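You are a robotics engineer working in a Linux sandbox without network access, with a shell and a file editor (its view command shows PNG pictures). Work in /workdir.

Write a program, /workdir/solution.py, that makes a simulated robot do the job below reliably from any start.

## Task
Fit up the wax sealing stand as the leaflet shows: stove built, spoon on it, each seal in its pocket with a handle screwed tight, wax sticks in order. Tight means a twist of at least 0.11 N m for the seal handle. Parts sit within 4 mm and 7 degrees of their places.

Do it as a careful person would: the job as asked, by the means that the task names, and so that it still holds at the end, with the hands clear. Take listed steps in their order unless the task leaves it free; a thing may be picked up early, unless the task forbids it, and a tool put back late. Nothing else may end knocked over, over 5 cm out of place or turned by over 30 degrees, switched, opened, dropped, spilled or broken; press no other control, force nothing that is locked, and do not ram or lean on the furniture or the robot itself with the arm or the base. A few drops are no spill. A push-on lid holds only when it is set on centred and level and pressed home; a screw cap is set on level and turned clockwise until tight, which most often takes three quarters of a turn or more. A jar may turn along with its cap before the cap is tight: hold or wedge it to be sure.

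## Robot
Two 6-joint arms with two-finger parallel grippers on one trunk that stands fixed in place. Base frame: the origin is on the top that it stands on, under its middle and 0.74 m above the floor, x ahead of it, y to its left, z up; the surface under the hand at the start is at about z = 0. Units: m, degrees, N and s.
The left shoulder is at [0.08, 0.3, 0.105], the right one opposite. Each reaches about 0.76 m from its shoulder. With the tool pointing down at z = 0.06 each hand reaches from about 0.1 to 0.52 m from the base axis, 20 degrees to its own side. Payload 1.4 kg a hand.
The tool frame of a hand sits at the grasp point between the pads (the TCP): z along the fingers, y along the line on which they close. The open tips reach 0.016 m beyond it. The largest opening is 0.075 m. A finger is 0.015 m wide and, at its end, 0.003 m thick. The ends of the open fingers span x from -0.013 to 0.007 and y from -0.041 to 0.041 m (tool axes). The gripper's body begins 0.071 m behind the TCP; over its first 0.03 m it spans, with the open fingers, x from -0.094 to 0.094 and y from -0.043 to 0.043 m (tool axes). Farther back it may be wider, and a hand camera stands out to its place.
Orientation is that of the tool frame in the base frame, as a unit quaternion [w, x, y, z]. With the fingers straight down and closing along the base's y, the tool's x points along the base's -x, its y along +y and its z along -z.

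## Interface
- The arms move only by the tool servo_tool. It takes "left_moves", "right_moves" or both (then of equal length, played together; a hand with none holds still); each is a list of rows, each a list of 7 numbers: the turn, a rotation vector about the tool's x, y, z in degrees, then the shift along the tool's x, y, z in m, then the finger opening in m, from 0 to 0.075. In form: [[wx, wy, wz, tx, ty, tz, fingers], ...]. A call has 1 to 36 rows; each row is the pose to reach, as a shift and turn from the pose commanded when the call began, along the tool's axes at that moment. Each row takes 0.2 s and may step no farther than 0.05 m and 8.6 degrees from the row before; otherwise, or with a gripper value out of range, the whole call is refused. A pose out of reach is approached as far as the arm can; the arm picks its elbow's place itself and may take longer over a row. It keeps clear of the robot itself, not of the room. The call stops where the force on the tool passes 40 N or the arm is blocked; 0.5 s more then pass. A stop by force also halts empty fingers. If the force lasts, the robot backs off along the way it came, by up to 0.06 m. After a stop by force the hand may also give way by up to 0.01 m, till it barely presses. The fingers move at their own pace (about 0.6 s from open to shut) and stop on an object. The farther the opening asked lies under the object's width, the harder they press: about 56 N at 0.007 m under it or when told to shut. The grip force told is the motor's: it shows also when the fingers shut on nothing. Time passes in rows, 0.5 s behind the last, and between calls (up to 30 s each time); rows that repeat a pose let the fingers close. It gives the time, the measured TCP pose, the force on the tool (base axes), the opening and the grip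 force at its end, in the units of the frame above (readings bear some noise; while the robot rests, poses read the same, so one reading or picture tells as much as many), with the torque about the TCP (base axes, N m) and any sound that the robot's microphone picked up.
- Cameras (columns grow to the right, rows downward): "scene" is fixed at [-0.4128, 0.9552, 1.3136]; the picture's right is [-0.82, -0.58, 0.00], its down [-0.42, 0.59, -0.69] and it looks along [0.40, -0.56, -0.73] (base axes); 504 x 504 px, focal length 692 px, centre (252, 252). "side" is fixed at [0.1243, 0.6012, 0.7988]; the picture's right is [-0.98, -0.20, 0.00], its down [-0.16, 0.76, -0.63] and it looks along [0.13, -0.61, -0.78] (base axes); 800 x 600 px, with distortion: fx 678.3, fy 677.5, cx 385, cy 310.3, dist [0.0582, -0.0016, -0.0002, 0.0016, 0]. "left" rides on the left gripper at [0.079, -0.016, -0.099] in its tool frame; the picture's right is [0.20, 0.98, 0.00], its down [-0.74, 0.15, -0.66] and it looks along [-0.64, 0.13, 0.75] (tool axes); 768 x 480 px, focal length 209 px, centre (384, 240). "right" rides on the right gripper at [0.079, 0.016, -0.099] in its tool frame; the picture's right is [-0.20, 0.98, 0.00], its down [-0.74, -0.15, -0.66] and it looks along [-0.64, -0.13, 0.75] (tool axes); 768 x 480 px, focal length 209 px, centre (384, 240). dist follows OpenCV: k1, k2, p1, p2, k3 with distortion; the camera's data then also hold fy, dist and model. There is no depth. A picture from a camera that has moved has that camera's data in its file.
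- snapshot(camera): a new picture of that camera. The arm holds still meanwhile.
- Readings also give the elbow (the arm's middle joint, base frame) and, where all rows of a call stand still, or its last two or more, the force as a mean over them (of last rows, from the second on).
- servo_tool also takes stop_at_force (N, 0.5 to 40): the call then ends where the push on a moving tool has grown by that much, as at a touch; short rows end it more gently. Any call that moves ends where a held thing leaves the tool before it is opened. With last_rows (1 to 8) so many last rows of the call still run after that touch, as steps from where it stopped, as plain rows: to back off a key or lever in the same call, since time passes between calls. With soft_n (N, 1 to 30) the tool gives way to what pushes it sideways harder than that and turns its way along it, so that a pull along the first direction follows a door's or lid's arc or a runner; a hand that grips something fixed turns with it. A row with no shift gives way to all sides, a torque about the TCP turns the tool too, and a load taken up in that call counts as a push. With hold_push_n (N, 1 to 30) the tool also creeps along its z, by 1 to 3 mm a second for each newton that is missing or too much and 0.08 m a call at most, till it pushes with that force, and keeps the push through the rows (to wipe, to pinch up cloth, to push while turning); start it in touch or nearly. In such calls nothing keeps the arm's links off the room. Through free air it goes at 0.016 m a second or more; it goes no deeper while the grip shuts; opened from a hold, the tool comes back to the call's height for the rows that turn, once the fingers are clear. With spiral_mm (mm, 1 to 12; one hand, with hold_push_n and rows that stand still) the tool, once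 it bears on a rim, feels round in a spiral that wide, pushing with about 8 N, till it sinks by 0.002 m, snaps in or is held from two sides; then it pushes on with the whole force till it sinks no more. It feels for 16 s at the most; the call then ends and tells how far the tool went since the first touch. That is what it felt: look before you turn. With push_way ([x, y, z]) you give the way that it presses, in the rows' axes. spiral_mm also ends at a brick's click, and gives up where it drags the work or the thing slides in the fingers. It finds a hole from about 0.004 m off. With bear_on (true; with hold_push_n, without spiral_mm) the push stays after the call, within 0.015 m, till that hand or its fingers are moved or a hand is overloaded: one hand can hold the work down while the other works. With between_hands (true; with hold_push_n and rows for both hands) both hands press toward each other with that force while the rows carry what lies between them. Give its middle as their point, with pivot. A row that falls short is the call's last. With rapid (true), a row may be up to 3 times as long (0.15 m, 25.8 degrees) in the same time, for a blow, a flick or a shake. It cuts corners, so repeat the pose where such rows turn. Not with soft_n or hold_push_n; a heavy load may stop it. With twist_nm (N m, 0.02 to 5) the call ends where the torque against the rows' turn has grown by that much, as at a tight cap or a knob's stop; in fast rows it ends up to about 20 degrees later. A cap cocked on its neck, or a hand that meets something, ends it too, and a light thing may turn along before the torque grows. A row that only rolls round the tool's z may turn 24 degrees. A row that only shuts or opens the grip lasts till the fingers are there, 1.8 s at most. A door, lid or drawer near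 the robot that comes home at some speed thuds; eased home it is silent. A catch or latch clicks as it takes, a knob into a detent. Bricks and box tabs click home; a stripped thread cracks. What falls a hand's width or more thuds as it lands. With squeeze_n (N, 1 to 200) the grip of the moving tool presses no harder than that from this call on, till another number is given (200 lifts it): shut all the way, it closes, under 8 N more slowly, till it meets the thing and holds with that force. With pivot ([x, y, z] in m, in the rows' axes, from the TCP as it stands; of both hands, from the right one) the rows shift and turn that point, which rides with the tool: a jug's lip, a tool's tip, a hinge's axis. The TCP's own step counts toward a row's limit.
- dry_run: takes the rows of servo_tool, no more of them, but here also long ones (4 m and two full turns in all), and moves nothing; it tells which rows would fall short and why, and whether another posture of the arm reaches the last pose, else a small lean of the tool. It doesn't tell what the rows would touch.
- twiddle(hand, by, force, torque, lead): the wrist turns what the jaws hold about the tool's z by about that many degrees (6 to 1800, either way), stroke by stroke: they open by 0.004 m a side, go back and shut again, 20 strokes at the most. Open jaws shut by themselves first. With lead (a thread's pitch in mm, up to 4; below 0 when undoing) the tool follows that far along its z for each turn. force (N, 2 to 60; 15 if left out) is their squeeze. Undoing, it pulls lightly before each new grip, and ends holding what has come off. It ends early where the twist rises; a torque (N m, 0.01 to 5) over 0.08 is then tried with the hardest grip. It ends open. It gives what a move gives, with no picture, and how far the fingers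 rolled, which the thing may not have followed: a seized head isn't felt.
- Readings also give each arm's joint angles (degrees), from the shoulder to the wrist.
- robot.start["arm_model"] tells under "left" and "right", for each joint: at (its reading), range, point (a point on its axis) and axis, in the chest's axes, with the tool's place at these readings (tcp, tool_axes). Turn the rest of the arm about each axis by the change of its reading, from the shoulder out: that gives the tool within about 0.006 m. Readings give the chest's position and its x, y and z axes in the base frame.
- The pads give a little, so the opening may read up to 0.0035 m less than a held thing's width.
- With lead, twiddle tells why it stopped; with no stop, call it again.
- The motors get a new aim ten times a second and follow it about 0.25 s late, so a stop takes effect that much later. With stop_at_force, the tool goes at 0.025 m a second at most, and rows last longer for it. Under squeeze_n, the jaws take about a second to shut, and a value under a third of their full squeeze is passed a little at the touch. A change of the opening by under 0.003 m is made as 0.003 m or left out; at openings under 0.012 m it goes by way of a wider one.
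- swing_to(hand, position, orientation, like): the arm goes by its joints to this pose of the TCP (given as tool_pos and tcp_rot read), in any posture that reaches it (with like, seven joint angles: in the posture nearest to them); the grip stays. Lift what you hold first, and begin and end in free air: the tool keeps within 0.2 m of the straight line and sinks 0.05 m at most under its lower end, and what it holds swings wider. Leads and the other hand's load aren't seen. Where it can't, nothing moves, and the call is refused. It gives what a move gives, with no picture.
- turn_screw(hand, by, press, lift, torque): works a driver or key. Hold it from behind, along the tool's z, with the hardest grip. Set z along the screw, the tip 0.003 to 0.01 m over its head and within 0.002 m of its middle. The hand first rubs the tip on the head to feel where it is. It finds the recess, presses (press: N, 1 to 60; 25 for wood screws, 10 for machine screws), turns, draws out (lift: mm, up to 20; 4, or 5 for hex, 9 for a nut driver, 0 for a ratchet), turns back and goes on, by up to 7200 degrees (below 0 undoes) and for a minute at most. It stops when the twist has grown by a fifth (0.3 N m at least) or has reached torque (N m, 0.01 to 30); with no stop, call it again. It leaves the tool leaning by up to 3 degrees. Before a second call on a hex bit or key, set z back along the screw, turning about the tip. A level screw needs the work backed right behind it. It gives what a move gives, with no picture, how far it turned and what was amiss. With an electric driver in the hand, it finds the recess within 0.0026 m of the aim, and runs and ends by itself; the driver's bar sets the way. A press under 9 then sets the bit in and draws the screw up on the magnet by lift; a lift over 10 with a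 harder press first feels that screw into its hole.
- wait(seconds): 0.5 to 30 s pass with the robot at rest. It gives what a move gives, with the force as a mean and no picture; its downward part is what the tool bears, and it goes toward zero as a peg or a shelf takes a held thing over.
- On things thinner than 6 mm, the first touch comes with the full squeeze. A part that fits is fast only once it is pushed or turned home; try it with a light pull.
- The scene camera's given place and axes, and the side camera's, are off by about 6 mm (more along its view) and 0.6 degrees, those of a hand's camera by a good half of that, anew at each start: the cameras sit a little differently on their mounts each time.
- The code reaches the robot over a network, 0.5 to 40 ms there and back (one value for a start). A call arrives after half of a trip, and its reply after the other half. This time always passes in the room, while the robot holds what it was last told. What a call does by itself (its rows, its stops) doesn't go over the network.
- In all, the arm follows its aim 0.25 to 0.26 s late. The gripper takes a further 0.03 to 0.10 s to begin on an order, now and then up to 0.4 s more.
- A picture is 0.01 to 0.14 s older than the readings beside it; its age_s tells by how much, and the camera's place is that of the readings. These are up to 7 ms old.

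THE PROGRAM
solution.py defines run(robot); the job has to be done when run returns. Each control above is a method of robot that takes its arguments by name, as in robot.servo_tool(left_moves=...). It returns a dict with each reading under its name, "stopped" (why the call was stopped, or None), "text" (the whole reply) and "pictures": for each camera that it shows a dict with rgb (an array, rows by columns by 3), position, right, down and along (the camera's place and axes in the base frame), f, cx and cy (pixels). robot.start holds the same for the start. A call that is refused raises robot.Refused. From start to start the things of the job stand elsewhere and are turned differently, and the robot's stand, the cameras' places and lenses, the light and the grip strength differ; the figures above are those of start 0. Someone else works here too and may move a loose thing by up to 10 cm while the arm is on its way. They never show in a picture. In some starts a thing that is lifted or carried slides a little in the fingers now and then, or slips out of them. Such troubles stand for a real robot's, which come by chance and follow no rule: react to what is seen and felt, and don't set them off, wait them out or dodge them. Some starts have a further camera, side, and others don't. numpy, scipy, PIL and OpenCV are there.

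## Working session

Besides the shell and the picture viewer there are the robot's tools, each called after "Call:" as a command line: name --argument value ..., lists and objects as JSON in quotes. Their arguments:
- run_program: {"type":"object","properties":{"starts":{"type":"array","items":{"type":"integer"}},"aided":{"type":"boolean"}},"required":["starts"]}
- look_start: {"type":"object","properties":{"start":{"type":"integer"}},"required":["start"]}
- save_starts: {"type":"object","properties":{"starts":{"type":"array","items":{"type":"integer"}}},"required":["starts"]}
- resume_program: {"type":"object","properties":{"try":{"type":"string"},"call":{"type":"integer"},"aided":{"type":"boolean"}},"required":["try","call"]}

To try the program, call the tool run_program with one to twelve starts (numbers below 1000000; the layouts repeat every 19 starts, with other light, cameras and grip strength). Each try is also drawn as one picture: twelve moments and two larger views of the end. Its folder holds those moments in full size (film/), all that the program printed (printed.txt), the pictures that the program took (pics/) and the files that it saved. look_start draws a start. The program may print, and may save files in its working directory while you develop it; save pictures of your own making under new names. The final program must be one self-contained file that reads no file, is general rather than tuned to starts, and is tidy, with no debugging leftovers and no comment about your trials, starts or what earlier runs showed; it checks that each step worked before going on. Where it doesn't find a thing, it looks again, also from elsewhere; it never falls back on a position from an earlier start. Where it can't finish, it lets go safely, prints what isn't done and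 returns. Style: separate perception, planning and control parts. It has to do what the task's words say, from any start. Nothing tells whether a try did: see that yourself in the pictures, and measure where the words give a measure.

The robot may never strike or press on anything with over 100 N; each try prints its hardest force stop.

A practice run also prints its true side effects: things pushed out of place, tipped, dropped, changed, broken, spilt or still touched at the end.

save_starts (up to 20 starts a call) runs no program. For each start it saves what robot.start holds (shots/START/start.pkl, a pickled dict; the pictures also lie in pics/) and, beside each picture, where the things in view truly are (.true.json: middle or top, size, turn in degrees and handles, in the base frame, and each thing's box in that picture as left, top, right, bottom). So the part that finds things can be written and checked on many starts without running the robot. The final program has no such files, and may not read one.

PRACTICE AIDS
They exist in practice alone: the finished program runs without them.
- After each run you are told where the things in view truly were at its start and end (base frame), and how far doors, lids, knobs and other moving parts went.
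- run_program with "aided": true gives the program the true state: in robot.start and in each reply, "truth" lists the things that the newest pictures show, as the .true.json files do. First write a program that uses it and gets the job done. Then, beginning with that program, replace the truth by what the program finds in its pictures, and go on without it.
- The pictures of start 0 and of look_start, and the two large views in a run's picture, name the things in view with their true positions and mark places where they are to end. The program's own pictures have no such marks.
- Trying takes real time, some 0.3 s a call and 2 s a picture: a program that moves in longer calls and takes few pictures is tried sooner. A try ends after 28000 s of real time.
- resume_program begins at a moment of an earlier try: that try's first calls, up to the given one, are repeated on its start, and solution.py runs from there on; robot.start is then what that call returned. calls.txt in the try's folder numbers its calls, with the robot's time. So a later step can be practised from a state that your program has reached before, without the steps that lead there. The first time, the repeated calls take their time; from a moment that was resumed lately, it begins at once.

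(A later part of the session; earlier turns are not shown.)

Call:
run_program --starts '[3000,3001,3002,3003,3004,3005,3006,3007,3008,3009,3010,3011]' --aided true

```text
start 3000: the program ran to its end; ended at 92 s after 39 calls; force stops 0; side effects: none; picture: runs/025_start3000/film.png
truly, at the start (base frame, m): tea light middle [0.146, 0.167, 0.016], turned -29.0 degrees; stove leg middle [0.327, 0.19, 0.044], turned -90.0 degrees; stove leg middle [0.372, 0.19, 0.044], turned -90.0 degrees; stove leg middle [0.417, 0.19, 0.044], turned -90.0 degrees; stove plate middle [0.206, 0.029, 0.013], turned -35.0 degrees; melting spoon middle [0.233, 0.147, 0.016], turned 113.0 degrees; square seal middle [0.295, -0.185, 0.023], turned -61.0 degrees; hexagon seal middle [0.453, -0.215, 0.023], turned -90.0 degrees; oval seal middle [0.244, -0.147, 0.023], turned 129.0 degrees; sealing wax stick middle [0.372, 0.255, 0.054], turned -90.0 degrees; sealing wax stick middle [0.417, 0.255, 0.054], turned -90.0 degrees; sealing wax stick middle [0.327, 0.255, 0.054], turned -90.0 degrees; seal handle middle [0.256, -0.285, 0.02], turned -128.0 degrees; seal handle middle [0.428, -0.379, 0.02], turned -74.0 degrees; seal handle middle [0.346, -0.259, 0.02], turned 52.0 degrees; sealing stand middle [0.357, -0.01, 0.051], turned -90.0 degrees
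truly, at the end (base frame, m): tea light middle [0.146, 0.167, 0.016], turned -29.0 degrees; stove leg middle [0.327, 0.19, 0.044], turned -90.0 degrees; stove leg middle [0.372, 0.19, 0.044], turned -90.0 degrees; stove leg middle [0.417, 0.19, 0.044], turned -90.0 degrees; stove plate middle [0.206, 0.029, 0.013], turned -35.0 degrees; melting spoon middle [0.233, 0.147, 0.016], turned 113.0 degrees; square seal middle [0.295, -0.185, 0.023], turned -61.0 degrees; hexagon seal middle [0.453, -0.215, 0.023], turned -90.0 degrees; oval seal middle [0.244, -0.147, 0.023], turned 129.0 degrees; sealing wax stick middle [0.372, 0.255, 0.054], turned -90.0 degrees; sealing wax stick middle [0.417, 0.255, 0.054], turned -90.0 degrees; sealing wax stick middle [0.327, 0.255, 0.054], turned -90.0 degrees; seal handle middle [0.256, -0.285, 0.02], turned -128.0 degrees; seal handle middle [0.428, -0.379, 0.02], turned -74.0 degrees; seal handle middle [0.346, -0.259, 0.02], turned 52.0 degrees; blue work board middle [0.297, -0.01, 0.013], turned -90.0 degrees

start 3001: the program ran to its end; ended at 85 s after 41 calls; force stops 0; side effects: none; picture: runs/025_start3001/film.png
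truly, at the start (base frame, m): tea light middle [0.184, 0.077, 0.016], turned 176.0 degrees; stove leg middle [0.377, 0.24, 0.044], turned -90.0 degrees; stove leg middle [0.422, 0.24, 0.044], turned -90.0 degrees; stove leg middle [0.467, 0.24, 0.044], turned -90.0 degrees; stove plate middle [0.282, 0.004, 0.013], turned -77.0 degrees; melting spoon middle [0.191, 0.244, 0.012], turned -167.0 degrees; square seal middle [0.308, -0.094, 0.023], turned 3.0 degrees; hexagon seal middle [0.448, -0.163, 0.023], turned -76.0 degrees; oval seal middle [0.322, -0.139, 0.023], turned -81.0 degrees; sealing wax stick middle [0.422, 0.305, 0.054], turned -90.0 degrees; sealing wax stick middle [0.467, 0.305, 0.054], turned -90.0 degrees; sealing wax stick middle [0.377, 0.305, 0.054], turned -90.0 degrees; seal handle middle [0.405, -0.332, 0.018], turned -92.0 degrees; seal handle middle [0.402, -0.265, 0.02], turned -6.0 degrees; seal handle middle [0.333, -0.291, 0.02], turned 29.0 degrees; sealing stand middle [0.407, 0.04, 0.051], turned -90.0 degrees
truly, at the end (base frame, m): tea light middle [0.184, 0.077, 0.016], turned 176.0 degrees; stove leg middle [0.377, 0.24, 0.044], turned -90.0 degrees; stove leg middle [0.422, 0.24, 0.044], turned -90.0 degrees; stove leg middle [0.467, 0.24, 0.044], turned -90.0 degrees; stove plate middle [0.282, 0.004, 0.013], turned -77.0 degrees; melting spoon middle [0.191, 0.244, 0.012], turned -167.0 degrees; square seal middle [0.308, -0.094, 0.023], turned 3.0 degrees; hexagon seal middle [0.448, -0.163, 0.023], turned -76.0 degrees; oval seal middle [0.322, -0.139, 0.023], turned -81.0 degrees; sealing wax stick middle [0.422, 0.305, 0.054], turned -90.0 degrees; sealing wax stick middle [0.467, 0.305, 0.054], turned -90.0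 degrees; sealing wax stick middle [0.377, 0.305, 0.054], turned -90.0 degrees; seal handle middle [0.405, -0.332, 0.018], turned -92.0 degrees; seal handle middle [0.402, -0.265, 0.02], turned -6.0 degrees; seal handle middle [0.333, -0.291, 0.02], turned 29.0 degrees; sealing stand middle [0.407, 0.04, 0.051], turned -90.0 degrees

start 3002: the program ran to its end; ended at 83 s after 40 calls; force stops 0; side effects: none; picture: runs/025_start3002/film.png
truly, at the start (base frame, m): tea light middle [0.249, 0.32, 0.016], turned -78.0 degrees; stove leg middle [0.327, 0.19, 0.044], turned -90.0 degrees; stove leg middle [0.372, 0.19, 0.044], turned -90.0 degrees; stove leg middle [0.417, 0.19, 0.044], turned -90.0 degrees; stove plate middle [0.158, 0.071, 0.013], turned -123.0 degrees; melting spoon middle [0.125, -0.116, 0.011], turned -111.0 degrees; square seal middle [0.294, -0.182, 0.023], turned 8.0 degrees; hexagon seal middle [0.448, -0.206, 0.023], turned 130.0 degrees; oval seal middle [0.285, -0.228, 0.023], turned 86.0 degrees; sealing wax stick middle [0.372, 0.255, 0.054], turned -90.0 degrees; sealing wax stick middle [0.417, 0.255, 0.054], turned -90.0 degrees; sealing wax stick middle [0.327, 0.255, 0.054], turned -90.0 degrees; seal handle middle [0.424, -0.344, 0.02], turned 30.0 degrees; seal handle middle [0.47, -0.294, 0.016], turned -48.0 degrees; seal handle middle [0.265, -0.371, 0.02], turned -54.0 degrees; sealing stand middle [0.357, -0.01, 0.051], turned -90.0 degrees
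truly, at the end (base frame, m): tea light middle [0.249, 0.32, 0.016], turned -78.0 degrees; stove leg middle [0.327, 0.19, 0.044], turned -90.0 degrees; stove leg middle [0.372, 0.19, 0.044], turned -90.0 degrees; stove leg middle [0.417, 0.19, 0.044], turned -90.0 degrees; stove plate middle [0.158, 0.071, 0.013], turned -123.0 degrees; melting spoon middle [0.125, -0.116, 0.011], turned -111.0 degrees; square seal middle [0.294, -0.182, 0.023], turned 8.0 degrees; hexagon seal middle [0.448, -0.206, 0.023], turned 130.0 degrees; oval seal middle [0.285, -0.228, 0.023], turned 86.0 degrees; sealing wax stick middle [0.372, 0.255, 0.054], turned -90.0 degrees; sealing wax stick middle [0.417, 0.255, 0.054], turned -90.0 degrees; sealing wax stick middle [0.327, 0.255, 0.054], turned -90.0 degrees; seal handle middle [0.424, -0.344, 0.02], turned 30.0 degrees; seal handle middle [0.47, -0.294, 0.016], turned -48.0 degrees; seal handle middle [0.265, -0.371, 0.02], turned -54.0 degrees; blue work board middle [0.297, -0.01, 0.013], turned -90.0 degrees

start 3003: the program ran to its end; ended at 92 s after 42 calls; force stops 0; side effects: none; picture: runs/025_start3003/film.png
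truly, at the start (base frame, m): tea light middle [0.244, 0.298, 0.016], turned 16.0 degrees; stove leg middle [0.377, 0.24, 0.044], turned -90.0 degrees; stove leg middle [0.422, 0.24, 0.044], turned -90.0 degrees; stove leg middle [0.467, 0.24, 0.044], turned -90.0 degrees; stove plate middle [0.169, 0.055, 0.011], turned -57.0 degrees; melting spoon middle [0.286, 0.18, 0.016], turned 105.0 degrees; square seal middle [0.492, -0.175, 0.023], turned -112.0 degrees; hexagon seal middle [0.357, -0.14, 0.023], turned -150.0 degrees; oval seal middle [0.309, -0.152, 0.023], turned 70.0 degrees; sealing wax stick middle [0.422, 0.305, 0.054], turned -90.0 degrees; sealing wax stick middle [0.467, 0.305, 0.054], turned -90.0 degrees; sealing wax stick middle [0.377, 0.305, 0.054], turned -90.0 degrees; seal handle middle [0.398, -0.285, 0.021], turned -71.0 degrees; seal handle middle [0.366, -0.186, 0.021], turned 148.0 degrees; seal handle middle [0.324, -0.204, 0.021], turned -70.0 degrees; sealing stand middle [0.407, 0.04, 0.051], turned -90.0 degrees
truly, at the end (base frame, m): tea light middle [0.244, 0.298, 0.016], turned 16.0 degrees; stove leg middle [0.377, 0.24, 0.044], turned -90.0 degrees; stove leg middle [0.422, 0.24, 0.044], turned -90.0 degrees; stove leg middle [0.467, 0.24, 0.044], turned -90.0 degrees; stove plate middle [0.169, 0.055, 0.011], turned -57.0 degrees; melting spoon middle [0.286, 0.18, 0.016], turned 105.0 degrees; square seal middle [0.492, -0.175, 0.023], turned -112.0 degrees; hexagon seal middle [0.357, -0.14, 0.023], turned -150.0 degrees; oval seal middle [0.309, -0.152, 0.023], turned 70.0 degrees; sealing wax stick middle [0.422, 0.305, 0.054], turned -90.0 degrees; sealing wax stick middle [0.467, 0.305, 0.054], turned -90.0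 degrees; sealing wax stick middle [0.377, 0.305, 0.054], turned -90.0 degrees; seal handle middle [0.398, -0.285, 0.021], turned -71.0 degrees; seal handle middle [0.366, -0.186, 0.021], turned 148.0 degrees; seal handle middle [0.324, -0.204, 0.021], turned -70.0 degrees; blue work board middle [0.347, 0.04, 0.013], turned -90.0 degrees

start 3004: the program ran to its end; ended at 86 s after 40 calls; force stops 0; side effects: none; picture: runs/025_start3004/film.png
truly, at the start (base frame, m): tea light middle [0.281, 0.291, 0.016], turned -112.0 degrees; stove leg middle [0.377, 0.24, 0.044], turned -90.0 degrees; stove leg middle [0.422, 0.24, 0.044], turned -90.0 degrees; stove leg middle [0.467, 0.24, 0.044], turned -90.0 degrees; stove plate middle [0.271, -0.162, 0.013], turned -65.0 degrees; melting spoon middle [0.199, 0.233, 0.015], turned 65.0 degrees; square seal middle [0.475, -0.136, 0.023], turned 170.0 degrees; hexagon seal middle [0.293, -0.081, 0.023], turned 64.0 degrees; oval seal middle [0.351, -0.143, 0.023], turned -19.0 degrees; sealing wax stick middle [0.422, 0.305, 0.054], turned -90.0 degrees; sealing wax stick middle [0.467, 0.305, 0.054], turned -90.0 degrees; sealing wax stick middle [0.377, 0.305, 0.054], turned -90.0 degrees; seal handle middle [0.396, -0.266, 0.02], turned 25.0 degrees; seal handle middle [0.323, -0.289, 0.02], turned -52.0 degrees; seal handle middle [0.368, -0.2, 0.02], turned 5.0 degrees; sealing stand middle [0.407, 0.04, 0.051], turned -90.0 degrees
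truly, at the end (base frame, m): tea light middle [0.281, 0.291, 0.016], turned -112.0 degrees; stove leg middle [0.377, 0.24, 0.044], turned -90.0 degrees; stove leg middle [0.422, 0.24, 0.044], turned -90.0 degrees; stove leg middle [0.467, 0.24, 0.044], turned -90.0 degrees; stove plate middle [0.271, -0.162, 0.013], turned -65.0 degrees; melting spoon middle [0.199, 0.233, 0.015], turned 65.0 degrees; square seal middle [0.475, -0.136, 0.023], turned 170.0 degrees; hexagon seal middle [0.293, -0.081, 0.023], turned 64.0 degrees; oval seal middle [0.351, -0.143, 0.023], turned -19.0 degrees; sealing wax stick middle [0.422, 0.305, 0.054], turned -90.0 degrees; sealing wax stick middle [0.467, 0.305, 0.054], turned -90.0 degrees; sealing wax stick middle [0.377, 0.305, 0.054], turned -90.0 degrees; seal handle middle [0.396, -0.266, 0.02], turned 25.0 degrees; seal handle middle [0.323, -0.289, 0.02], turned -52.0 degrees; seal handle middle [0.368, -0.2, 0.02], turned 5.0 degrees; blue work board middle [0.347, 0.04, 0.013], turned -90.0 degrees

start 3005: the program ran to its end; ended at 94 s after 41 calls; force stops 0; side effects: none; picture: runs/025_start3005/film.png
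truly, at the start (base frame, m): tea light middle [0.183, 0.124, 0.016], turned -130.0 degrees; stove leg middle [0.377, 0.14, 0.044], turned -90.0 degrees; stove leg middle [0.422, 0.14, 0.044], turned -90.0 degrees; stove leg middle [0.467, 0.14, 0.044], turned -90.0 degrees; stove plate middle [0.192, -0.142, 0.013], turned 26.0 degrees; melting spoon middle [0.26, -0.118, 0.016], turned 91.0 degrees; square seal middle [0.501, -0.282, 0.023], turned 92.0 degrees; hexagon seal middle [0.311, -0.078, 0.023], turned -174.0 degrees; oval seal middle [0.3, -0.208, 0.023], turned -24.0 degrees; sealing wax stick middle [0.422, 0.205, 0.054], turned -90.0 degrees; sealing wax stick middle [0.467, 0.205, 0.054], turned -90.0 degrees; sealing wax stick middle [0.377, 0.205, 0.054], turned -90.0 degrees; seal handle middle [0.422, -0.315, 0.021], turned 167.0 degrees; seal handle middle [0.407, -0.395, 0.021], turned 33.0 degrees; seal handle middle [0.341, -0.411, 0.02], turned -68.0 degrees; sealing stand middle [0.407, -0.06, 0.051], turned -90.0 degrees
truly, at the end (base frame, m): tea light middle [0.183, 0.124, 0.016], turned -130.0 degrees; stove leg middle [0.377, 0.14, 0.044], turned -90.0 degrees; stove leg middle [0.422, 0.14, 0.044], turned -90.0 degrees; stove leg middle [0.467, 0.14, 0.044], turned -90.0 degrees; stove plate middle [0.192, -0.142, 0.013], turned 26.0 degrees; melting spoon middle [0.26, -0.118, 0.016], turned 91.0 degrees; square seal middle [0.501, -0.282, 0.023], turned 92.0 degrees; hexagon seal middle [0.311, -0.078, 0.023], turned -174.0 degrees; oval seal middle [0.3, -0.208, 0.023], turned -24.0 degrees; sealing wax stick middle [0.422, 0.205, 0.054], turned -90.0 degrees; sealing wax stick middle [0.467, 0.205, 0.054], turned -90.0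 degrees; sealing wax stick middle [0.377, 0.205, 0.054], turned -90.0 degrees; seal handle middle [0.422, -0.315, 0.021], turned 167.0 degrees; seal handle middle [0.407, -0.395, 0.021], turned 33.0 degrees; seal handle middle [0.341, -0.411, 0.02], turned -68.0 degrees; sealing stand middle [0.407, -0.06, 0.051], turned -90.0 degrees

start 3006: the program ran to its end; ended at 86 s after 39 calls; force stops 0; side effects: none; picture: runs/025_start3006/film.png
truly, at the start (base frame, m): tea light middle [0.232, 0.371, 0.016], turned -154.0 degrees; stove leg middle [0.377, 0.24, 0.044], turned -90.0 degrees; stove leg middle [0.422, 0.24, 0.044], turned -90.0 degrees; stove leg middle [0.467, 0.24, 0.044], turned -90.0 degrees; stove plate middle [0.231, 0.074, 0.013], turned -179.0 degrees; melting spoon middle [0.261, 0.18, 0.016], turned 12.0 degrees; square seal middle [0.3, -0.136, 0.023], turned 153.0 degrees; hexagon seal middle [0.487, -0.134, 0.023], turned -16.0 degrees; oval seal middle [0.299, 0.001, 0.023], turned 90.0 degrees; sealing wax stick middle [0.422, 0.305, 0.054], turned -90.0 degrees; sealing wax stick middle [0.467, 0.305, 0.054], turned -90.0 degrees; sealing wax stick middle [0.377, 0.305, 0.054], turned -90.0 degrees; seal handle middle [0.48, -0.311, 0.021], turned 112.0 degrees; seal handle middle [0.316, -0.239, 0.021], turned -94.0 degrees; seal handle middle [0.419, -0.329, 0.02], turned 88.0 degrees; sealing stand middle [0.407, 0.04, 0.051], turned -90.0 degrees
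truly, at the end (base frame, m): tea light middle [0.232, 0.371, 0.016], turned -154.0 degrees; stove leg middle [0.377, 0.24, 0.044], turned -90.0 degrees; stove leg middle [0.422, 0.24, 0.044], turned -90.0 degrees; stove leg middle [0.467, 0.24, 0.044], turned -90.0 degrees; stove plate middle [0.231, 0.074, 0.013], turned -179.0 degrees; melting spoon middle [0.261, 0.18, 0.016], turned 12.0 degrees; square seal middle [0.3, -0.136, 0.023], turned 153.0 degrees; hexagon seal middle [0.487, -0.134, 0.023], turned -16.0 degrees; oval seal middle [0.299, 0.001, 0.023], turned 90.0 degrees; sealing wax stick middle [0.422, 0.305, 0.054], turned -90.0 degrees; sealing wax stick middle [0.467, 0.305, 0.054], turned -90.0 degrees; sealing wax stick middle [0.377, 0.305, 0.054], turned -90.0 degrees; seal handle middle [0.48, -0.311, 0.021], turned 112.0 degrees; seal handle middle [0.316, -0.239, 0.021], turned -94.0 degrees; seal handle middle [0.419, -0.329, 0.02], turned 88.0 degrees; blue work board middle [0.347, 0.04, 0.013], turned -90.0 degrees

start 3007: the program ran to its end; ended at 89 s after 45 calls; force stops 0; side effects: none; picture: runs/025_start3007/film.png
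truly, at the start (base frame, m): tea light middle [0.21, 0.222, 0.016], turned 115.0 degrees; stove leg middle [0.377, 0.14, 0.044], turned -90.0 degrees; stove leg middle [0.422, 0.14, 0.044], turned -90.0 degrees; stove leg middle [0.467, 0.14, 0.044], turned -90.0 degrees; stove plate middle [0.19, -0.011, 0.013], turned 125.0 degrees; melting spoon middle [0.226, 0.116, 0.015], turned 1.0 degrees; square seal middle [0.414, -0.245, 0.023], turned 16.0 degrees; hexagon seal middle [0.494, -0.279, 0.023], turned 153.0 degrees; oval seal middle [0.297, -0.13, 0.023], turned 157.0 degrees; sealing wax stick middle [0.422, 0.205, 0.054], turned -90.0 degrees; sealing wax stick middle [0.467, 0.205, 0.054], turned -90.0 degrees; sealing wax stick middle [0.377, 0.205, 0.054], turned -90.0 degrees; seal handle middle [0.536, -0.306, 0.015], turned -137.0 degrees; seal handle middle [0.558, -0.355, 0.011], turned -145.0 degrees; seal handle middle [0.339, -0.421, 0.02], turned 72.0 degrees; sealing stand middle [0.407, -0.06, 0.051], turned -90.0 degrees
truly, at the end (base frame, m): tea light middle [0.21, 0.222, 0.016], turned 115.0 degrees; stove leg middle [0.377, 0.14, 0.044], turned -90.0 degrees; stove leg middle [0.422, 0.14, 0.044], turned -90.0 degrees; stove leg middle [0.467, 0.14, 0.044], turned -90.0 degrees; stove plate middle [0.19, -0.011, 0.013], turned 125.0 degrees; melting spoon middle [0.226, 0.116, 0.015], turned 1.0 degrees; square seal middle [0.414, -0.245, 0.023], turned 16.0 degrees; hexagon seal middle [0.494, -0.279, 0.023], turned 153.0 degrees; oval seal middle [0.297, -0.13, 0.023], turned 157.0 degrees; sealing wax stick middle [0.422, 0.205, 0.054], turned -90.0 degrees; sealing wax stick middle [0.467, 0.205, 0.054], turned -90.0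 degrees; sealing wax stick middle [0.377, 0.205, 0.054], turned -90.0 degrees; seal handle middle [0.536, -0.306, 0.015], turned -137.0 degrees; seal handle middle [0.558, -0.355, 0.011], turned -145.0 degrees; seal handle middle [0.339, -0.421, 0.02], turned 72.0 degrees; sealing stand middle [0.407, -0.06, 0.051], turned -90.0 degrees

start 3008: the program ran to its end; ended at 102 s after 45 calls; force stops 0; side effects: none; picture: runs/025_start3008/film.png
truly, at the start (base frame, m): tea light middle [0.23, -0.067, 0.016], turned -52.0 degrees; stove leg middle [0.327, 0.14, 0.044], turned -90.0 degrees; stove leg middle [0.372, 0.14, 0.044], turned -90.0 degrees; stove leg middle [0.417, 0.14, 0.044], turned -90.0 degrees; stove plate middle [0.145, -0.109, 0.013], turned 63.0 degrees; melting spoon middle [0.191, 0.07, 0.016], turned -162.0 degrees; square seal middle [0.453, -0.109, 0.023], turned -4.0 degrees; hexagon seal middle [0.449, -0.274, 0.023], turned 78.0 degrees; oval seal middle [0.274, -0.26, 0.023], turned -33.0 degrees; sealing wax stick middle [0.372, 0.205, 0.054], turned -90.0 degrees; sealing wax stick middle [0.417, 0.205, 0.054], turned -90.0 degrees; sealing wax stick middle [0.327, 0.205, 0.054], turned -90.0 degrees; seal handle middle [0.339, -0.285, 0.021], turned -139.0 degrees; seal handle middle [0.368, -0.4, 0.021], turned 46.0 degrees; seal handle middle [0.3, -0.387, 0.021], turned 75.0 degrees; sealing stand middle [0.357, -0.06, 0.051], turned -90.0 degrees
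truly, at the end (base frame, m): tea light middle [0.23, -0.067, 0.016], turned -52.0 degrees; stove leg middle [0.327, 0.14, 0.044], turned -90.0 degrees; stove leg middle [0.372, 0.14, 0.044], turned -90.0 degrees; stove leg middle [0.417, 0.14, 0.044], turned -90.0 degrees; stove plate middle [0.145, -0.109, 0.013], turned 63.0 degrees; melting spoon middle [0.191, 0.07, 0.016], turned -162.0 degrees; square seal middle [0.453, -0.109, 0.023], turned -4.0 degrees; hexagon seal middle [0.449, -0.274, 0.023], turned 78.0 degrees; oval seal middle [0.274, -0.26, 0.023], turned -33.0 degrees; sealing wax stick middle [0.372, 0.205, 0.054], turned -90.0 degrees; sealing wax stick middle [0.417, 0.205, 0.054], turned -90.0 degrees; sealing wax stick middle [0.327, 0.205, 0.054], turned -90.0 degrees; seal handle middle [0.339, -0.285, 0.021], turned -139.0 degrees; seal handle middle [0.368, -0.4, 0.021], turned 46.0 degrees; seal handle middle [0.3, -0.387, 0.021], turned 75.0 degrees; sealing stand middle [0.357, -0.06, 0.051], turned -90.0 degrees

start 3009: the program ran to its end; ended at 93 s after 41 calls; force stops 0; side effects: none; picture: runs/025_start3009/film.png
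truly, at the start (base frame, m): tea light middle [0.224, 0.243, 0.016], turned 91.0 degrees; stove leg middle [0.377, 0.24, 0.044], turned -90.0 degrees; stove leg middle [0.422, 0.24, 0.044], turned -90.0 degrees; stove leg middle [0.467, 0.24, 0.044], turned -90.0 degrees; stove plate middle [0.205, -0.102, 0.013], turned -29.0 degrees; melting spoon middle [0.192, 0.06, 0.016], turned -95.0 degrees; square seal middle [0.502, -0.119, 0.023], turned 173.0 degrees; hexagon seal middle [0.449, -0.135, 0.023], turned -54.0 degrees; oval seal middle [0.299, -0.124, 0.023], turned 8.0 degrees; sealing wax stick middle [0.422, 0.305, 0.054], turned -90.0 degrees; sealing wax stick middle [0.467, 0.305, 0.054], turned -90.0 degrees; sealing wax stick middle [0.377, 0.305, 0.054], turned -90.0 degrees; seal handle middle [0.317, -0.276, 0.021], turned -166.0 degrees; seal handle middle [0.399, -0.319, 0.021], turned 145.0 degrees; seal handle middle [0.447, -0.253, 0.021], turned -48.0 degrees; sealing stand middle [0.407, 0.04, 0.051], turned -90.0 degrees
truly, at the end (base frame, m): tea light middle [0.224, 0.243, 0.016], turned 91.0 degrees; stove leg middle [0.377, 0.24, 0.044], turned -90.0 degrees; stove leg middle [0.422, 0.24, 0.044], turned -90.0 degrees; stove leg middle [0.467, 0.24, 0.044], turned -90.0 degrees; stove plate middle [0.205, -0.102, 0.013], turned -29.0 degrees; melting spoon middle [0.192, 0.06, 0.016], turned -95.0 degrees; square seal middle [0.502, -0.119, 0.023], turned 173.0 degrees; hexagon seal middle [0.449, -0.135, 0.023], turned -54.0 degrees; oval seal middle [0.299, -0.124, 0.023], turned 8.0 degrees; sealing wax stick middle [0.422, 0.305, 0.054], turned -90.0 degrees; sealing wax stick middle [0.467, 0.305, 0.054], turned -90.0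 degrees; sealing wax stick middle [0.377, 0.305, 0.054], turned -90.0 degrees; seal handle middle [0.317, -0.276, 0.021], turned -166.0 degrees; seal handle middle [0.399, -0.319, 0.021], turned 145.0 degrees; seal handle middle [0.447, -0.253, 0.021], turned -48.0 degrees; sealing stand middle [0.407, 0.04, 0.051], turned -90.0 degrees

start 3010: the program ran to its end; ended at 82 s after 39 calls; force stops 0; side effects: none; picture: runs/025_start3010/film.png
truly, at the start (base frame, m): tea light middle [0.217, 0.158, 0.016], turned 147.0 degrees; stove leg middle [0.377, 0.24, 0.044], turned -90.0 degrees; stove leg middle [0.422, 0.24, 0.044], turned -90.0 degrees; stove leg middle [0.467, 0.24, 0.044], turned -90.0 degrees; stove plate middle [0.199, 0.059, 0.013], turned -166.0 degrees; melting spoon middle [0.181, -0.072, 0.012], turned -72.0 degrees; square seal middle [0.318, -0.175, 0.023], turned -141.0 degrees; hexagon seal middle [0.294, -0.09, 0.023], turned 122.0 degrees; oval seal middle [0.487, -0.151, 0.023], turned -149.0 degrees; sealing wax stick middle [0.422, 0.305, 0.054], turned -90.0 degrees; sealing wax stick middle [0.467, 0.305, 0.054], turned -90.0 degrees; sealing wax stick middle [0.377, 0.305, 0.054], turned -90.0 degrees; seal handle middle [0.49, -0.293, 0.02], turned -8.0 degrees; seal handle middle [0.335, -0.223, 0.021], turned 27.0 degrees; seal handle middle [0.424, -0.186, 0.021], turned 9.0 degrees; sealing stand middle [0.407, 0.04, 0.051], turned -90.0 degrees
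truly, at the end (base frame, m): tea light middle [0.217, 0.158, 0.016], turned 147.0 degrees; stove leg middle [0.377, 0.24, 0.044], turned -90.0 degrees; stove leg middle [0.422, 0.24, 0.044], turned -90.0 degrees; stove leg middle [0.467, 0.24, 0.044], turned -90.0 degrees; stove plate middle [0.199, 0.059, 0.013], turned -166.0 degrees; melting spoon middle [0.181, -0.072, 0.012], turned -72.0 degrees; square seal middle [0.318, -0.175, 0.023], turned -141.0 degrees; hexagon seal middle [0.294, -0.09, 0.023], turned 122.0 degrees; oval seal middle [0.487, -0.151, 0.023], turned -149.0 degrees; sealing wax stick middle [0.422, 0.305, 0.054], turned -90.0 degrees; sealing wax stick middle [0.467, 0.305, 0.054], turned -90.0 degrees; sealing wax stick middle [0.377, 0.305, 0.054], turned -90.0 degrees; seal handle middle [0.49, -0.293, 0.02], turned -8.0 degrees; seal handle middle [0.335, -0.223, 0.021], turned 27.0 degrees; seal handle middle [0.424, -0.186, 0.021], turned 9.0 degrees; blue work board middle [0.347, 0.04, 0.013], turned -90.0 degrees

start 3011: the program ran to its end; ended at 92 s after 38 calls; force stops 0; side effects: none; picture: runs/025_start3011/film.png
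truly, at the start (base frame, m): tea light middle [0.147, 0.243, 0.016], turned -114.0 degrees; stove leg middle [0.327, 0.19, 0.044], turned -90.0 degrees; stove leg middle [0.372, 0.19, 0.044], turned -90.0 degrees; stove leg middle [0.417, 0.19, 0.044], turned -90.0 degrees; stove plate middle [0.118, 0.109, 0.009], turned -122.0 degrees; melting spoon middle [0.185, -0.062, 0.016], turned -2.0 degrees; square seal middle [0.378, -0.191, 0.023], turned -91.0 degrees; hexagon seal middle [0.441, -0.221, 0.023], turned 80.0 degrees; oval seal middle [0.275, -0.216, 0.023], turned 56.0 degrees; sealing wax stick middle [0.372, 0.255, 0.054], turned -90.0 degrees; sealing wax stick middle [0.417, 0.255, 0.054], turned -90.0 degrees; sealing wax stick middle [0.327, 0.255, 0.054], turned -90.0 degrees; seal handle middle [0.322, -0.247, 0.02], turned -82.0 degrees; seal handle middle [0.341, -0.328, 0.02], turned -29.0 degrees; seal handle middle [0.41, -0.317, 0.02], turned -55.0 degrees; sealing stand middle [0.357, -0.01, 0.051], turned -90.0 degrees
truly, at the end (base frame, m): tea light middle [0.147, 0.243, 0.016], turned -114.0 degrees; stove leg middle [0.327, 0.19, 0.044], turned -90.0 degrees; stove leg middle [0.372, 0.19, 0.044], turned -90.0 degrees; stove leg middle [0.417, 0.19, 0.044], turned -90.0 degrees; stove plate middle [0.118, 0.109, 0.009], turned -122.0 degrees; melting spoon middle [0.185, -0.062, 0.016], turned -2.0 degrees; square seal middle [0.378, -0.191, 0.023], turned -91.0 degrees; hexagon seal middle [0.441, -0.221, 0.023], turned 80.0 degrees; oval seal middle [0.275, -0.216, 0.023], turned 56.0 degrees; sealing wax stick middle [0.372, 0.255, 0.054], turned -90.0 degrees; sealing wax stick middle [0.417, 0.255, 0.054], turned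 -90.0 degrees; sealing wax stick middle [0.327, 0.255, 0.054], turned -90.0 degrees; seal handle middle [0.322, -0.247, 0.02], turned -82.0 degrees; seal handle middle [0.341, -0.328, 0.02], turned -29.0 degrees; seal handle middle [0.41, -0.317, 0.02], turned -55.0 degrees; blue work board middle [0.297, -0.01, 0.013], turned -90.0 degrees
```

```bash
cd /workdir && tail -25 runs/025_start3000/my.txt | cut -c1-220
```

```text
         ~~^^^^^^^
  File "solution.py", line 43, in run
    Job(robot).do()
    ~~~~~~~~~~~~~^^
  File "/workdir/main.py", line 2407, in do
    if self.persist(self.take_stock):
       ~~~~~~~~~~~~^^^^^^^^^^^^^^^^^
  File "/workdir/main.py", line 2404, in persist
    return any(not self.attempt(action, *arguments) for _ in range(3))
  File "/workdir/main.py", line 2404, in <genexpr>
    return any(not self.attempt(action, *arguments) for _ in range(3))
                   ~~~~~~~~~~~~^^^^^^^^^^^^^^^^^^^^
  File "/workdir/main.py", line 2380, in attempt
    action(*arguments)
    ~~~~~~^^^^^^^^^^^^
  File "/workdir/main.py", line 2326, in take_stock
    pictures = self.worker.survey(self.scene.ground(0.05), 0.31, 1, self.worker.get_bearings(), 3)
  File "/workdir/main.py", line 2045, in survey
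    log(' survey', len(points), distance, len(pictures), (lookouts.counts < times).sum())
    ~~~^^^^^^^^^^^^^^^^^^^^^^^^^^^^^^^^^^^^^^^^^^^^^^^^^^^^^^^^^^^^^^^^^^^^^^^^^^^^^^^^^^
  File "/workdir/main.py", line 151, in log
    with open('my.txt','a') as f: print(*a,file=f)
                                  ~~~~~^^^^^^^^^^^
TypeError: <lambda>() got an unexpected keyword argument 'file'
```

```bash
cd /workdir && ls && cat tmp/stress.py | head -80 && wc -l src/* && cat build.sh tmp/release.py
```

```text
__pycache__
ana1.py
ana2.py
ba.py
ba_run.py
build.sh
dev.py
ds2.py
ds3.py
ds4.py
errm.py
errm2.py
final.py
fing.py
fing2.py
fixd.py
kin.py
loc0.py
loc_run.py
main.py
mkds.py
orth.py
pics
py
replay.py
runs
shots
shp.py
solution.py
src
start0
t1.py
tmp
tools_cam.py
tools_mont.py
xp.py
import sys,os,re; sys.path.insert(0,'/workdir')
from xp import *
m=re.search(r'start(\d+)',os.getcwd());N=int(m[1]) if m else 0
rng=np.random.default_rng(N)
DROP={'tea light','stove plate','melting spoon','stove leg',str(rng.choice(['square seal','hexagon seal','oval seal'])),str(rng.choice(['red wax stick','green wax stick','blue wax stick']))}
if rng.random()<.5: DROP.add('seal handle')
SKIP={'stove leg':int(rng.integers(3)),'seal handle':int(rng.integers(3))}
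class Opener:
    def __init__(s,robot,w): s.r=robot;s.w=w;s.Refused=robot.Refused
    def __getattr__(s,n): return getattr(s.r,n)
    def servo_tool(s,**k):
        for key in k:
            if key.endswith('_moves'):
                for row in k[key][-6:]: row[6]=s.w
        return s.r.servo_tool(**k)
_ins=main.Worker.insert
def insert(s,arm,seat,turn):
    n=seat.kind.name
    if n in DROP:
        SKIP[n]=SKIP.get(n,0)-1
    if n in DROP and SKIP[n]<0:
        DROP.remove(n)
        T=shifted(s.scene.stand@seat.pose@turn,(seat.depth+.012)*Z)@inv(arm.load.pose)
        path=plan_route(arm,arm.path_of(T),arm.fingers,Relief(s.scene.bodies()))
        k=min(30,max(3,int(len(path)*rng.uniform(.15,.9))))
        r=arm.robot;arm.robot=Opener(r,min(.075,arm.opening+.014))
        try: arm.follow(path[:k])
        finally: arm.robot=r
        say('INJECT drop',n,k,len(path),arm.held[:3,3]*1e3)
        arm.grip(0,seat.kind.squeeze)
        raise Trouble('injected drop')
    return _ins(s,arm,seat,turn)
main.Worker.insert=insert
def tighten(s,handle): handle.tight=True
main.Worker.tighten=tighten
def cap(job):
    TROUBLES.append(1)
    if len(TROUBLES)>=18 or float(main.now(job).split('/')[0])>2500: raise RuntimeError('dev cap')
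main.dev_cap=cap
main.print=lambda *a: None if 'Trouble' in a[0] else print(*a)
@wrapped
def run(robot):
    Job(robot).do()
   149 src/00_head.py
    15 src/01_dev.py
    74 src/05_solid.py
   371 src/10_things.py
   326 src/20_picture.py
    76 src/30_fit.py
   105 src/35_scene.py
   199 src/37_find.py
   176 src/40_kin.py
   272 src/45_plan.py
   190 src/60_arm.py
   352 src/70_skills.py
   113 src/80_job.py
  2418 total
#!/bin/sh
cd /workdir; cat src/[0-9]*.py > main.py
import ast,glob,re
src=''.join(open(f).read() for f in sorted(glob.glob('/workdir/src/[0-9]*.py')) if '01_dev' not in f)
def is_dev(n): return isinstance(n,ast.Expr) and isinstance(n.value,ast.Call) and getattr(n.value.func,'id','') in('log','dev_cap')
drop=set()
for n in ast.walk(ast.parse(src)):
    if is_dev(n): drop|=set(range(n.lineno,n.end_lineno+1))
lines=[l for i,l in enumerate(src.split('\n'),1) if i not in drop and not l.endswith('# DEV')]
s='\n'.join(lines)
for a,b in [(' or FORCE_WITNESS','')]:
    assert a in s,a;s=s.replace(a,b)
s=s.rstrip('\n')+'\n'
ast.parse(s);open('/workdir/final.py','w').write(s)
L=s.split('\n');print(len(L),'lines;',{w:sum(len(l)>w for l in L) for w in (100,110,120,130,140)})
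```

```bash
cd /workdir && sed -i "s|^main.print=.*|main.print=lambda *a,**k: None if not k and 'Trouble' in str(a[0]) else print(*a,**k)|" tmp/stress.py && ./build.sh && ./py tmp/release.py && cat xp.py src/01_dev.py && cat src/80_job.py
```

```text
2374 lines; {100: 296, 110: 126, 120: 0, 130: 0, 140: 0}
"""helpers for experiments"""
import sys,time,pickle,traceback
from main import *
from dev import Logged
np.set_printoptions(suppress=True,precision=1,linewidth=200)
LOG=[]
def say(*a):
    with open('my.txt','a') as f: print(*a,file=f)
def fmt(g): return f'{g[:3]*1e3} {deg(g[3:])}'
def view(a,x,y,z,roll=0,pitch=0):
    return tool_pose([x,y,z],heading(np.array([x,y])-a.calibration.state[:2])+rad(roll),rad(pitch))
def anchor(a):
    sg=1 if a.side=='left' else -1
    a.line(view(a,-0.05,sg*0.29,0.17,0,5),view(a,-0.06,sg*0.13,0.17,sg*10,5),step=.03)
    assert a.find_stand()
    for v in [(-.04,sg*.04,.15,sg*40,20),(-.1,sg*.08,.14,-sg*20,5),(-.02,sg*.1,.14,sg*10,25)]:
        try: a.line(view(a,*v),step=.03,turn=rad(6));a.look()
        except Trouble: say('unreachable',v)
def settle(a,T,tol=.001,n=4):
    for k in range(n):
        a.line(T);a.look();e=gap(a.tool,T);say('   settle',fmt(e))
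        if np.linalg.norm(e[:3])<tol: break
def stand_of(robot):
    return next((np.array(t['centre'])*[1,1,0] for n,k,r in robot.log for t in r.get('truth',[]) if t['name']=='sealing stand'),np.zeros(3))
def truth(robot,name,near=None):
    S=stand_of(robot)
    for n,k,r in robot.log[::-1]:
        c=[t for t in r.get('truth',[]) if t['name']==name]
        if c:
            t=min(c,key=lambda t:np.linalg.norm((t['centre']-S)[:2]-near[:2])) if near is not None else c[0]
            return '(%.0f %.0f %.0f y%.0f t%.0f)'%(*(np.array(t['centre'])-S)*1e3,t['yaw'],t['tilt'])
def wrapped(go):
    def run(robot):
        robot=Logged(robot);with_truth(robot)
        try: go(robot)
        except Exception: say(traceback.format_exc())
        finally: robot.save();pickle.dump(PICS,open('pics.pkl','wb'))
    return run
def ramp(a,b,n):
    g=gap(b[0],a[0]);return [(nudged(a[0],g*k/n),a[1]+(b[1]-a[1])*k/n) for k in range(0,n+1)]

def true_parts(robot,scene):
    """seed the scene from the truth"""
    T={}
    for n,k,r in robot.log:
        for t in r.get('truth',[]): T[(t['name'],)+tuple(np.round(np.array(t['centre'][:2])/.01))]=t
    S=np.array([t['centre'] for t in T.values() if t['name']=='sealing stand'][0])*[1,1,0]
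    
    K={'tea light':TEA_LIGHT,'stove plate':PLATE,'seal handle':HANDLE,'melting spoon':SPOON,'stove leg':LEG,'sealing wax stick':STICKS['red'],**{k.name:k for k in SEALS.values()}}
    for t in T.values():
        if t['name'] not in K: continue
        k=K[t['name']];c=np.array(t['centre'])-S;R=spin(Z,rad(t['yaw']+{'hexagon seal':30,'oval seal':90,'melting spoon':180}.get(t['name'],0)))@spin(Y,rad(t['tilt']))
        if any(p.pose is not None and p.kind.name[-5:]==k.name[-5:] and np.linalg.norm(carry(p.pose,k.middle)-c)<.01 for p in scene.parts): continue
        k=STICKS[['blue','red','green'][int(round((c[0]+.03)/.045))]] if 'stick' in t['name'] else k
        P=frame(c-R@k.middle,R);next(p for p in scene.parts if p.kind is k and p.pose is None).pose=P
def reyaw(scene,part,pics):
    k=part.kind;c=carry(part.pose,k.middle);best=None
    for a in rad(np.arange(0,360,10)):
        P=turned(part.pose,Z*a,c)
        f=fit_shape(k.shape,P,doubt([.002]*3,[3,3,6],lever=P[:3,:3]@k.middle),[(p,p.pose) for p in pics],reaches=(4,2))
        if best is None or f.support>best.support: best=f
    part.pose=best.pose;say('reyaw',best.support,best.count)
def in_hand(a):
    p=a.look();k=a.load.part.kind
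    f=fit_shape(k.shape,a.load.pose,doubt([.0007,.0003,.0007],[.5,1.5,.5],lever=-a.load.pose[:3,3]),[(p,p.mount)])
    say('   in hand',fmt(gap(f.pose,a.load.pose)),f.count,'%.2f'%f.support);a.load.pose=f.pose
def pick(scene,part,plan):
    a=plan.arm;a.fingers=min(plan.width+2*FINGER_ROOM,.075)
    a.travel(backed(part.pose@plan.grasp,HOVER));pics=[]
    for h in (None,.012,0,0):
        if h is not None: a.line(backed(part.pose@plan.grasp,h))
        pics.append(a.look());f=scene.track(part,pics);e=gap(a.tool,backed(part.pose@plan.grasp,HOVER if h is None else h))
        say('  pick',h,fmt(e),f.count,'%.2f'%f.support,pics[-1].counts)
        if h==0 and np.linalg.norm(e[:3])<.0015: break
    r=a.grip(0,part.kind.squeeze);a.load=Load(part,inv(a.tool)@part.pose);a.load.pose[1,3]-=carry(a.load.pose,plan.grasp[:3,3])[1];part.pose=None
    say('  gripped',a.opening,r[a.side+'_gripper_force']);in_hand(a)
    a.line(backed(a.tool,HOVER));in_hand(a)

import main
_f0=main.Arm.follow
def _follow(s,path,**o):
    q0=s.joints.copy();r=_f0(s,path,**o)
    with open('moves.txt','a') as f: print(int(s.side=='left'),*s.joints,*(s.joints-q0),*(s.aim-s.joints),*s.slack,*(s.joints-s.calibration.PLAY*s.slack-path[-1]),*s.bias,file=f)
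    return r
main.Arm.follow=_follow

PICS=[]
_l0=main.Arm.look
def _look(s,picture=None):
    p=_l0(s,picture);p.call=len(s.robot.log)-1
    PICS.append(dict(call=p.call,side=s.side,pose=p.pose,mount=p.mount,opening=p.opening,located=p.located,counts=p.counts,stand=s.scene.landmarks.stand.copy(),tool=s.tool,load=s.load and (s.load.part.kind.name,s.load.pose.copy())));return p
main.Arm.look=_look
def with_truth(robot):
    def TRUE(part,scene):
        n='sealing wax stick' if 'stick' in part.kind.name else part.kind.name
        return truth(robot,n,carry(scene.pose(part),part.kind.middle)) if 'truth' in robot.start else ''
    def HELD(arm,pose):
        if 'truth' not in robot.start: return ''
        k=arm.load.part.kind;n='sealing wax stick' if 'stick' in k.name else k.name
        S=stand_of(robot)
        P=arm.tool@pose;c=carry(P,k.middle)
        r=[r for n_,k_,r in robot.log[::-1][:40] if n_=='snapshot'][:1]
        c_=[t for t in (r[0].get('truth',[]) if r else []) if t['name']==n]
        if not c_: return 'T?'
        t=min(c_,key=lambda t:np.linalg.norm(t['centre']-S-c))
        return 'T(%.0f %.0f %.0f t%.0f/%.0f)'%(*(c-t['centre']+S)*1e3,deg(angle_between(P[:3,2],Z)),t['tilt'])
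    def NOW(job): return '%.0f/%d'%([r['time_s'] for n,k,r in robot.log if 'time_s' in r][-1],len(robot.log)-1)
    main.TRUE,main.HELD,main.NOW=TRUE,HELD,NOW
def log(*a):
    with open('my.txt','a') as f: print(*a,file=f)
def fmt(g): return ' '.join('%.1f'%v for v in g[:3]*1e3)+' | '+' '.join('%.1f'%v for v in deg(g[3:]))
def true_at(part,scene): return TRUE(part,scene)
def true_held(arm,pose): return HELD(arm,pose)
def now(job): return NOW(job)
def where():
    import traceback,sys
    return ' '.join('%s:%d'%(f.name,f.lineno) for f in traceback.extract_tb(sys.exc_info()[2]))
FORCE_WITNESS=False
np.set_printoptions(suppress=True,precision=1,linewidth=200)
TROUBLES=[]
def dev_cap(job):
    TROUBLES.append(1)
    if len(TROUBLES)>=7 or float(now(job).split('/')[0])>2100: raise RuntimeError('dev cap')
# ================================================================================================= the job's steps

class Job:
    MOST_FAILURES, MOST_TROUBLES = 8, 30  # at one seat in a round, and in all

    def __init__(self, robot):
        self.scene = Scene()
        self.worker = Worker(robot, self.scene)
        self.upset = None  # where trouble came up that is not yet cleared
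        self.failures, self.troubles = Counter(), 0

    def is_done(self, seat):
        part = self.scene.occupant(seat)
        return part is not None and (part.tight or not seat.thread)

    def next_seat(self):
        return next((seat for seat in SEATS if not self.is_done(seat) and self.failures[seat] < self.MOST_FAILURES
                     and all(map(self.scene.occupant, seat.covers))), None)

    def take_stock(self):
        pictures = self.worker.survey(self.scene.ground(0.05), 0.31, 1, self.worker.get_bearings(), 3)
        self.scene.place_leaflet(pictures)
        Finder(self.scene, pictures).find(self.scene.parts)
        log('stock', [(p.kind.name, p.pose is not None and (carry(p.pose, p.kind.middle) * 1e3).round(), p.pose is not None and true_at(p, self.scene)) for p in self.scene.parts])

    def at_hand(self, kind):
        """The loose parts of a kind; they are sought if none is known."""
        parts = [part for part in self.scene.parts if part.kind is kind and not part.seat]
        if all(part.pose is None for part in parts):
            self.worker.seek(parts)
        if all(part.pose is None for part in parts):
            raise Impasse(f'no {kind.name} is to be found')
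        return [part for part in parts if part.pose is not None]

    def plan(self, seat):
        """The part that goes to a seat most easily, and the plan for it. One is staged first if that is far easier."""
        def cheapest(planner):
            plans = {part: planner(self.worker.arms, kind, part.pose, targets, reliefs[part]) for part in reliefs}
            options = [(plan.cost, part, plan) for part, plan in plans.items() if plan]
            return min(options, key=itemgetter(0), default=(np.inf, None, None))

        kind = seat.kind
        for stagings in range(3):
            targets = self.scene.stand @ seat.pose @ kind.symmetry
            reliefs = {part: Relief(self.scene.bodies([part])) for part in self.at_hand(kind)}
            direct = cheapest(plan_move)
            cost, part, plan = cheapest(plan_staging) if direct[0] > 6 and stagings < 2 else direct
            if cost + 2 >= direct[0]:
                break
            log(' staging', part.kind.name, plan.arm.side, plan.target[:3, 3] * 1e3, cost, direct[0])
            self.worker.pick(part, plan)
            self.worker.set_down(plan.arm, plan.target)
        if direct[2] is None:
            self.worker.review(reliefs)
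            raise Impasse(f'there is no way to take the {kind.name} to its place')
        return direct[1:]

    def fill(self, seat):
        """Bring a loose part to a seat, and screw it down if the seat has a thread."""
        if not self.scene.occupant(seat) and not any(self.scene.accept(part, seat) for part in self.at_hand(seat.kind)):
            part, plan = self.plan(seat)
            log(part.kind.name, plan.arm.side, '%.2f' % plan.cost, deg(plan.arm.path_of(np.array([part.pose, plan.target]) @ plan.grasp)).round().tolist(), 't', now(self))
            turn = inv(self.scene.stand @ seat.pose) @ plan.target
            self.worker.pick(part, plan)
            self.worker.place(plan.arm, seat, turn)
        if not self.is_done(seat):
            self.worker.tighten(self.scene.occupant(seat))

    def attempt(self, action, *arguments):
        """Try an action, after clearing up any earlier trouble; returns the trouble that it ran into, if any."""
        try:
            if self.upset is not None:
                self.worker.recover(self.upset)
                self.upset = None
            action(*arguments)
        except Trouble as trouble:
            print(f'Trouble: {trouble}.')
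            log('TROUBLE', trouble, 't', now(self), where())
            dev_cap(self)
            self.troubles += 1
            arm = self.worker.arms[0]
            arm.kinematics.shun(arm.joints, 0.6)
            self.upset = arm.tool[:3, 3] if self.upset is None else self.upset
            return trouble

    def build(self):
        """Fill the seats; then inspect the stand, and do again what is amiss."""
        for _ in range(3):
            while self.troubles < self.MOST_TROUBLES and (seat := self.next_seat()):
                if trouble := self.attempt(self.fill, seat):
                    self.failures[seat] += 3 if isinstance(trouble, Impasse) else 1
            log('inspect', now(self))
            self.failures.clear()
            if not self.attempt(self.worker.review, self.scene.parts) and not self.next_seat():
                break

    def persist(self, action, *arguments):
        """Try an action till it goes through, three times at most; returns whether it did."""
        return any(not self.attempt(action, *arguments) for _ in range(3))

    def do(self):
        if self.persist(self.take_stock):
            self.persist(self.worker.seek, self.scene.parts)
            self.scene.unseen = []
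            self.build()
        self.persist(self.worker.withdraw)
        undone = [seat.kind.name for seat in SEATS if not self.is_done(seat)]
        print(f'Not done: {", ".join(undone)}.' if undone else 'The stand is fitted up.')
        log('END', undone, now(self))


def run(robot):
    Job(robot).do()
```

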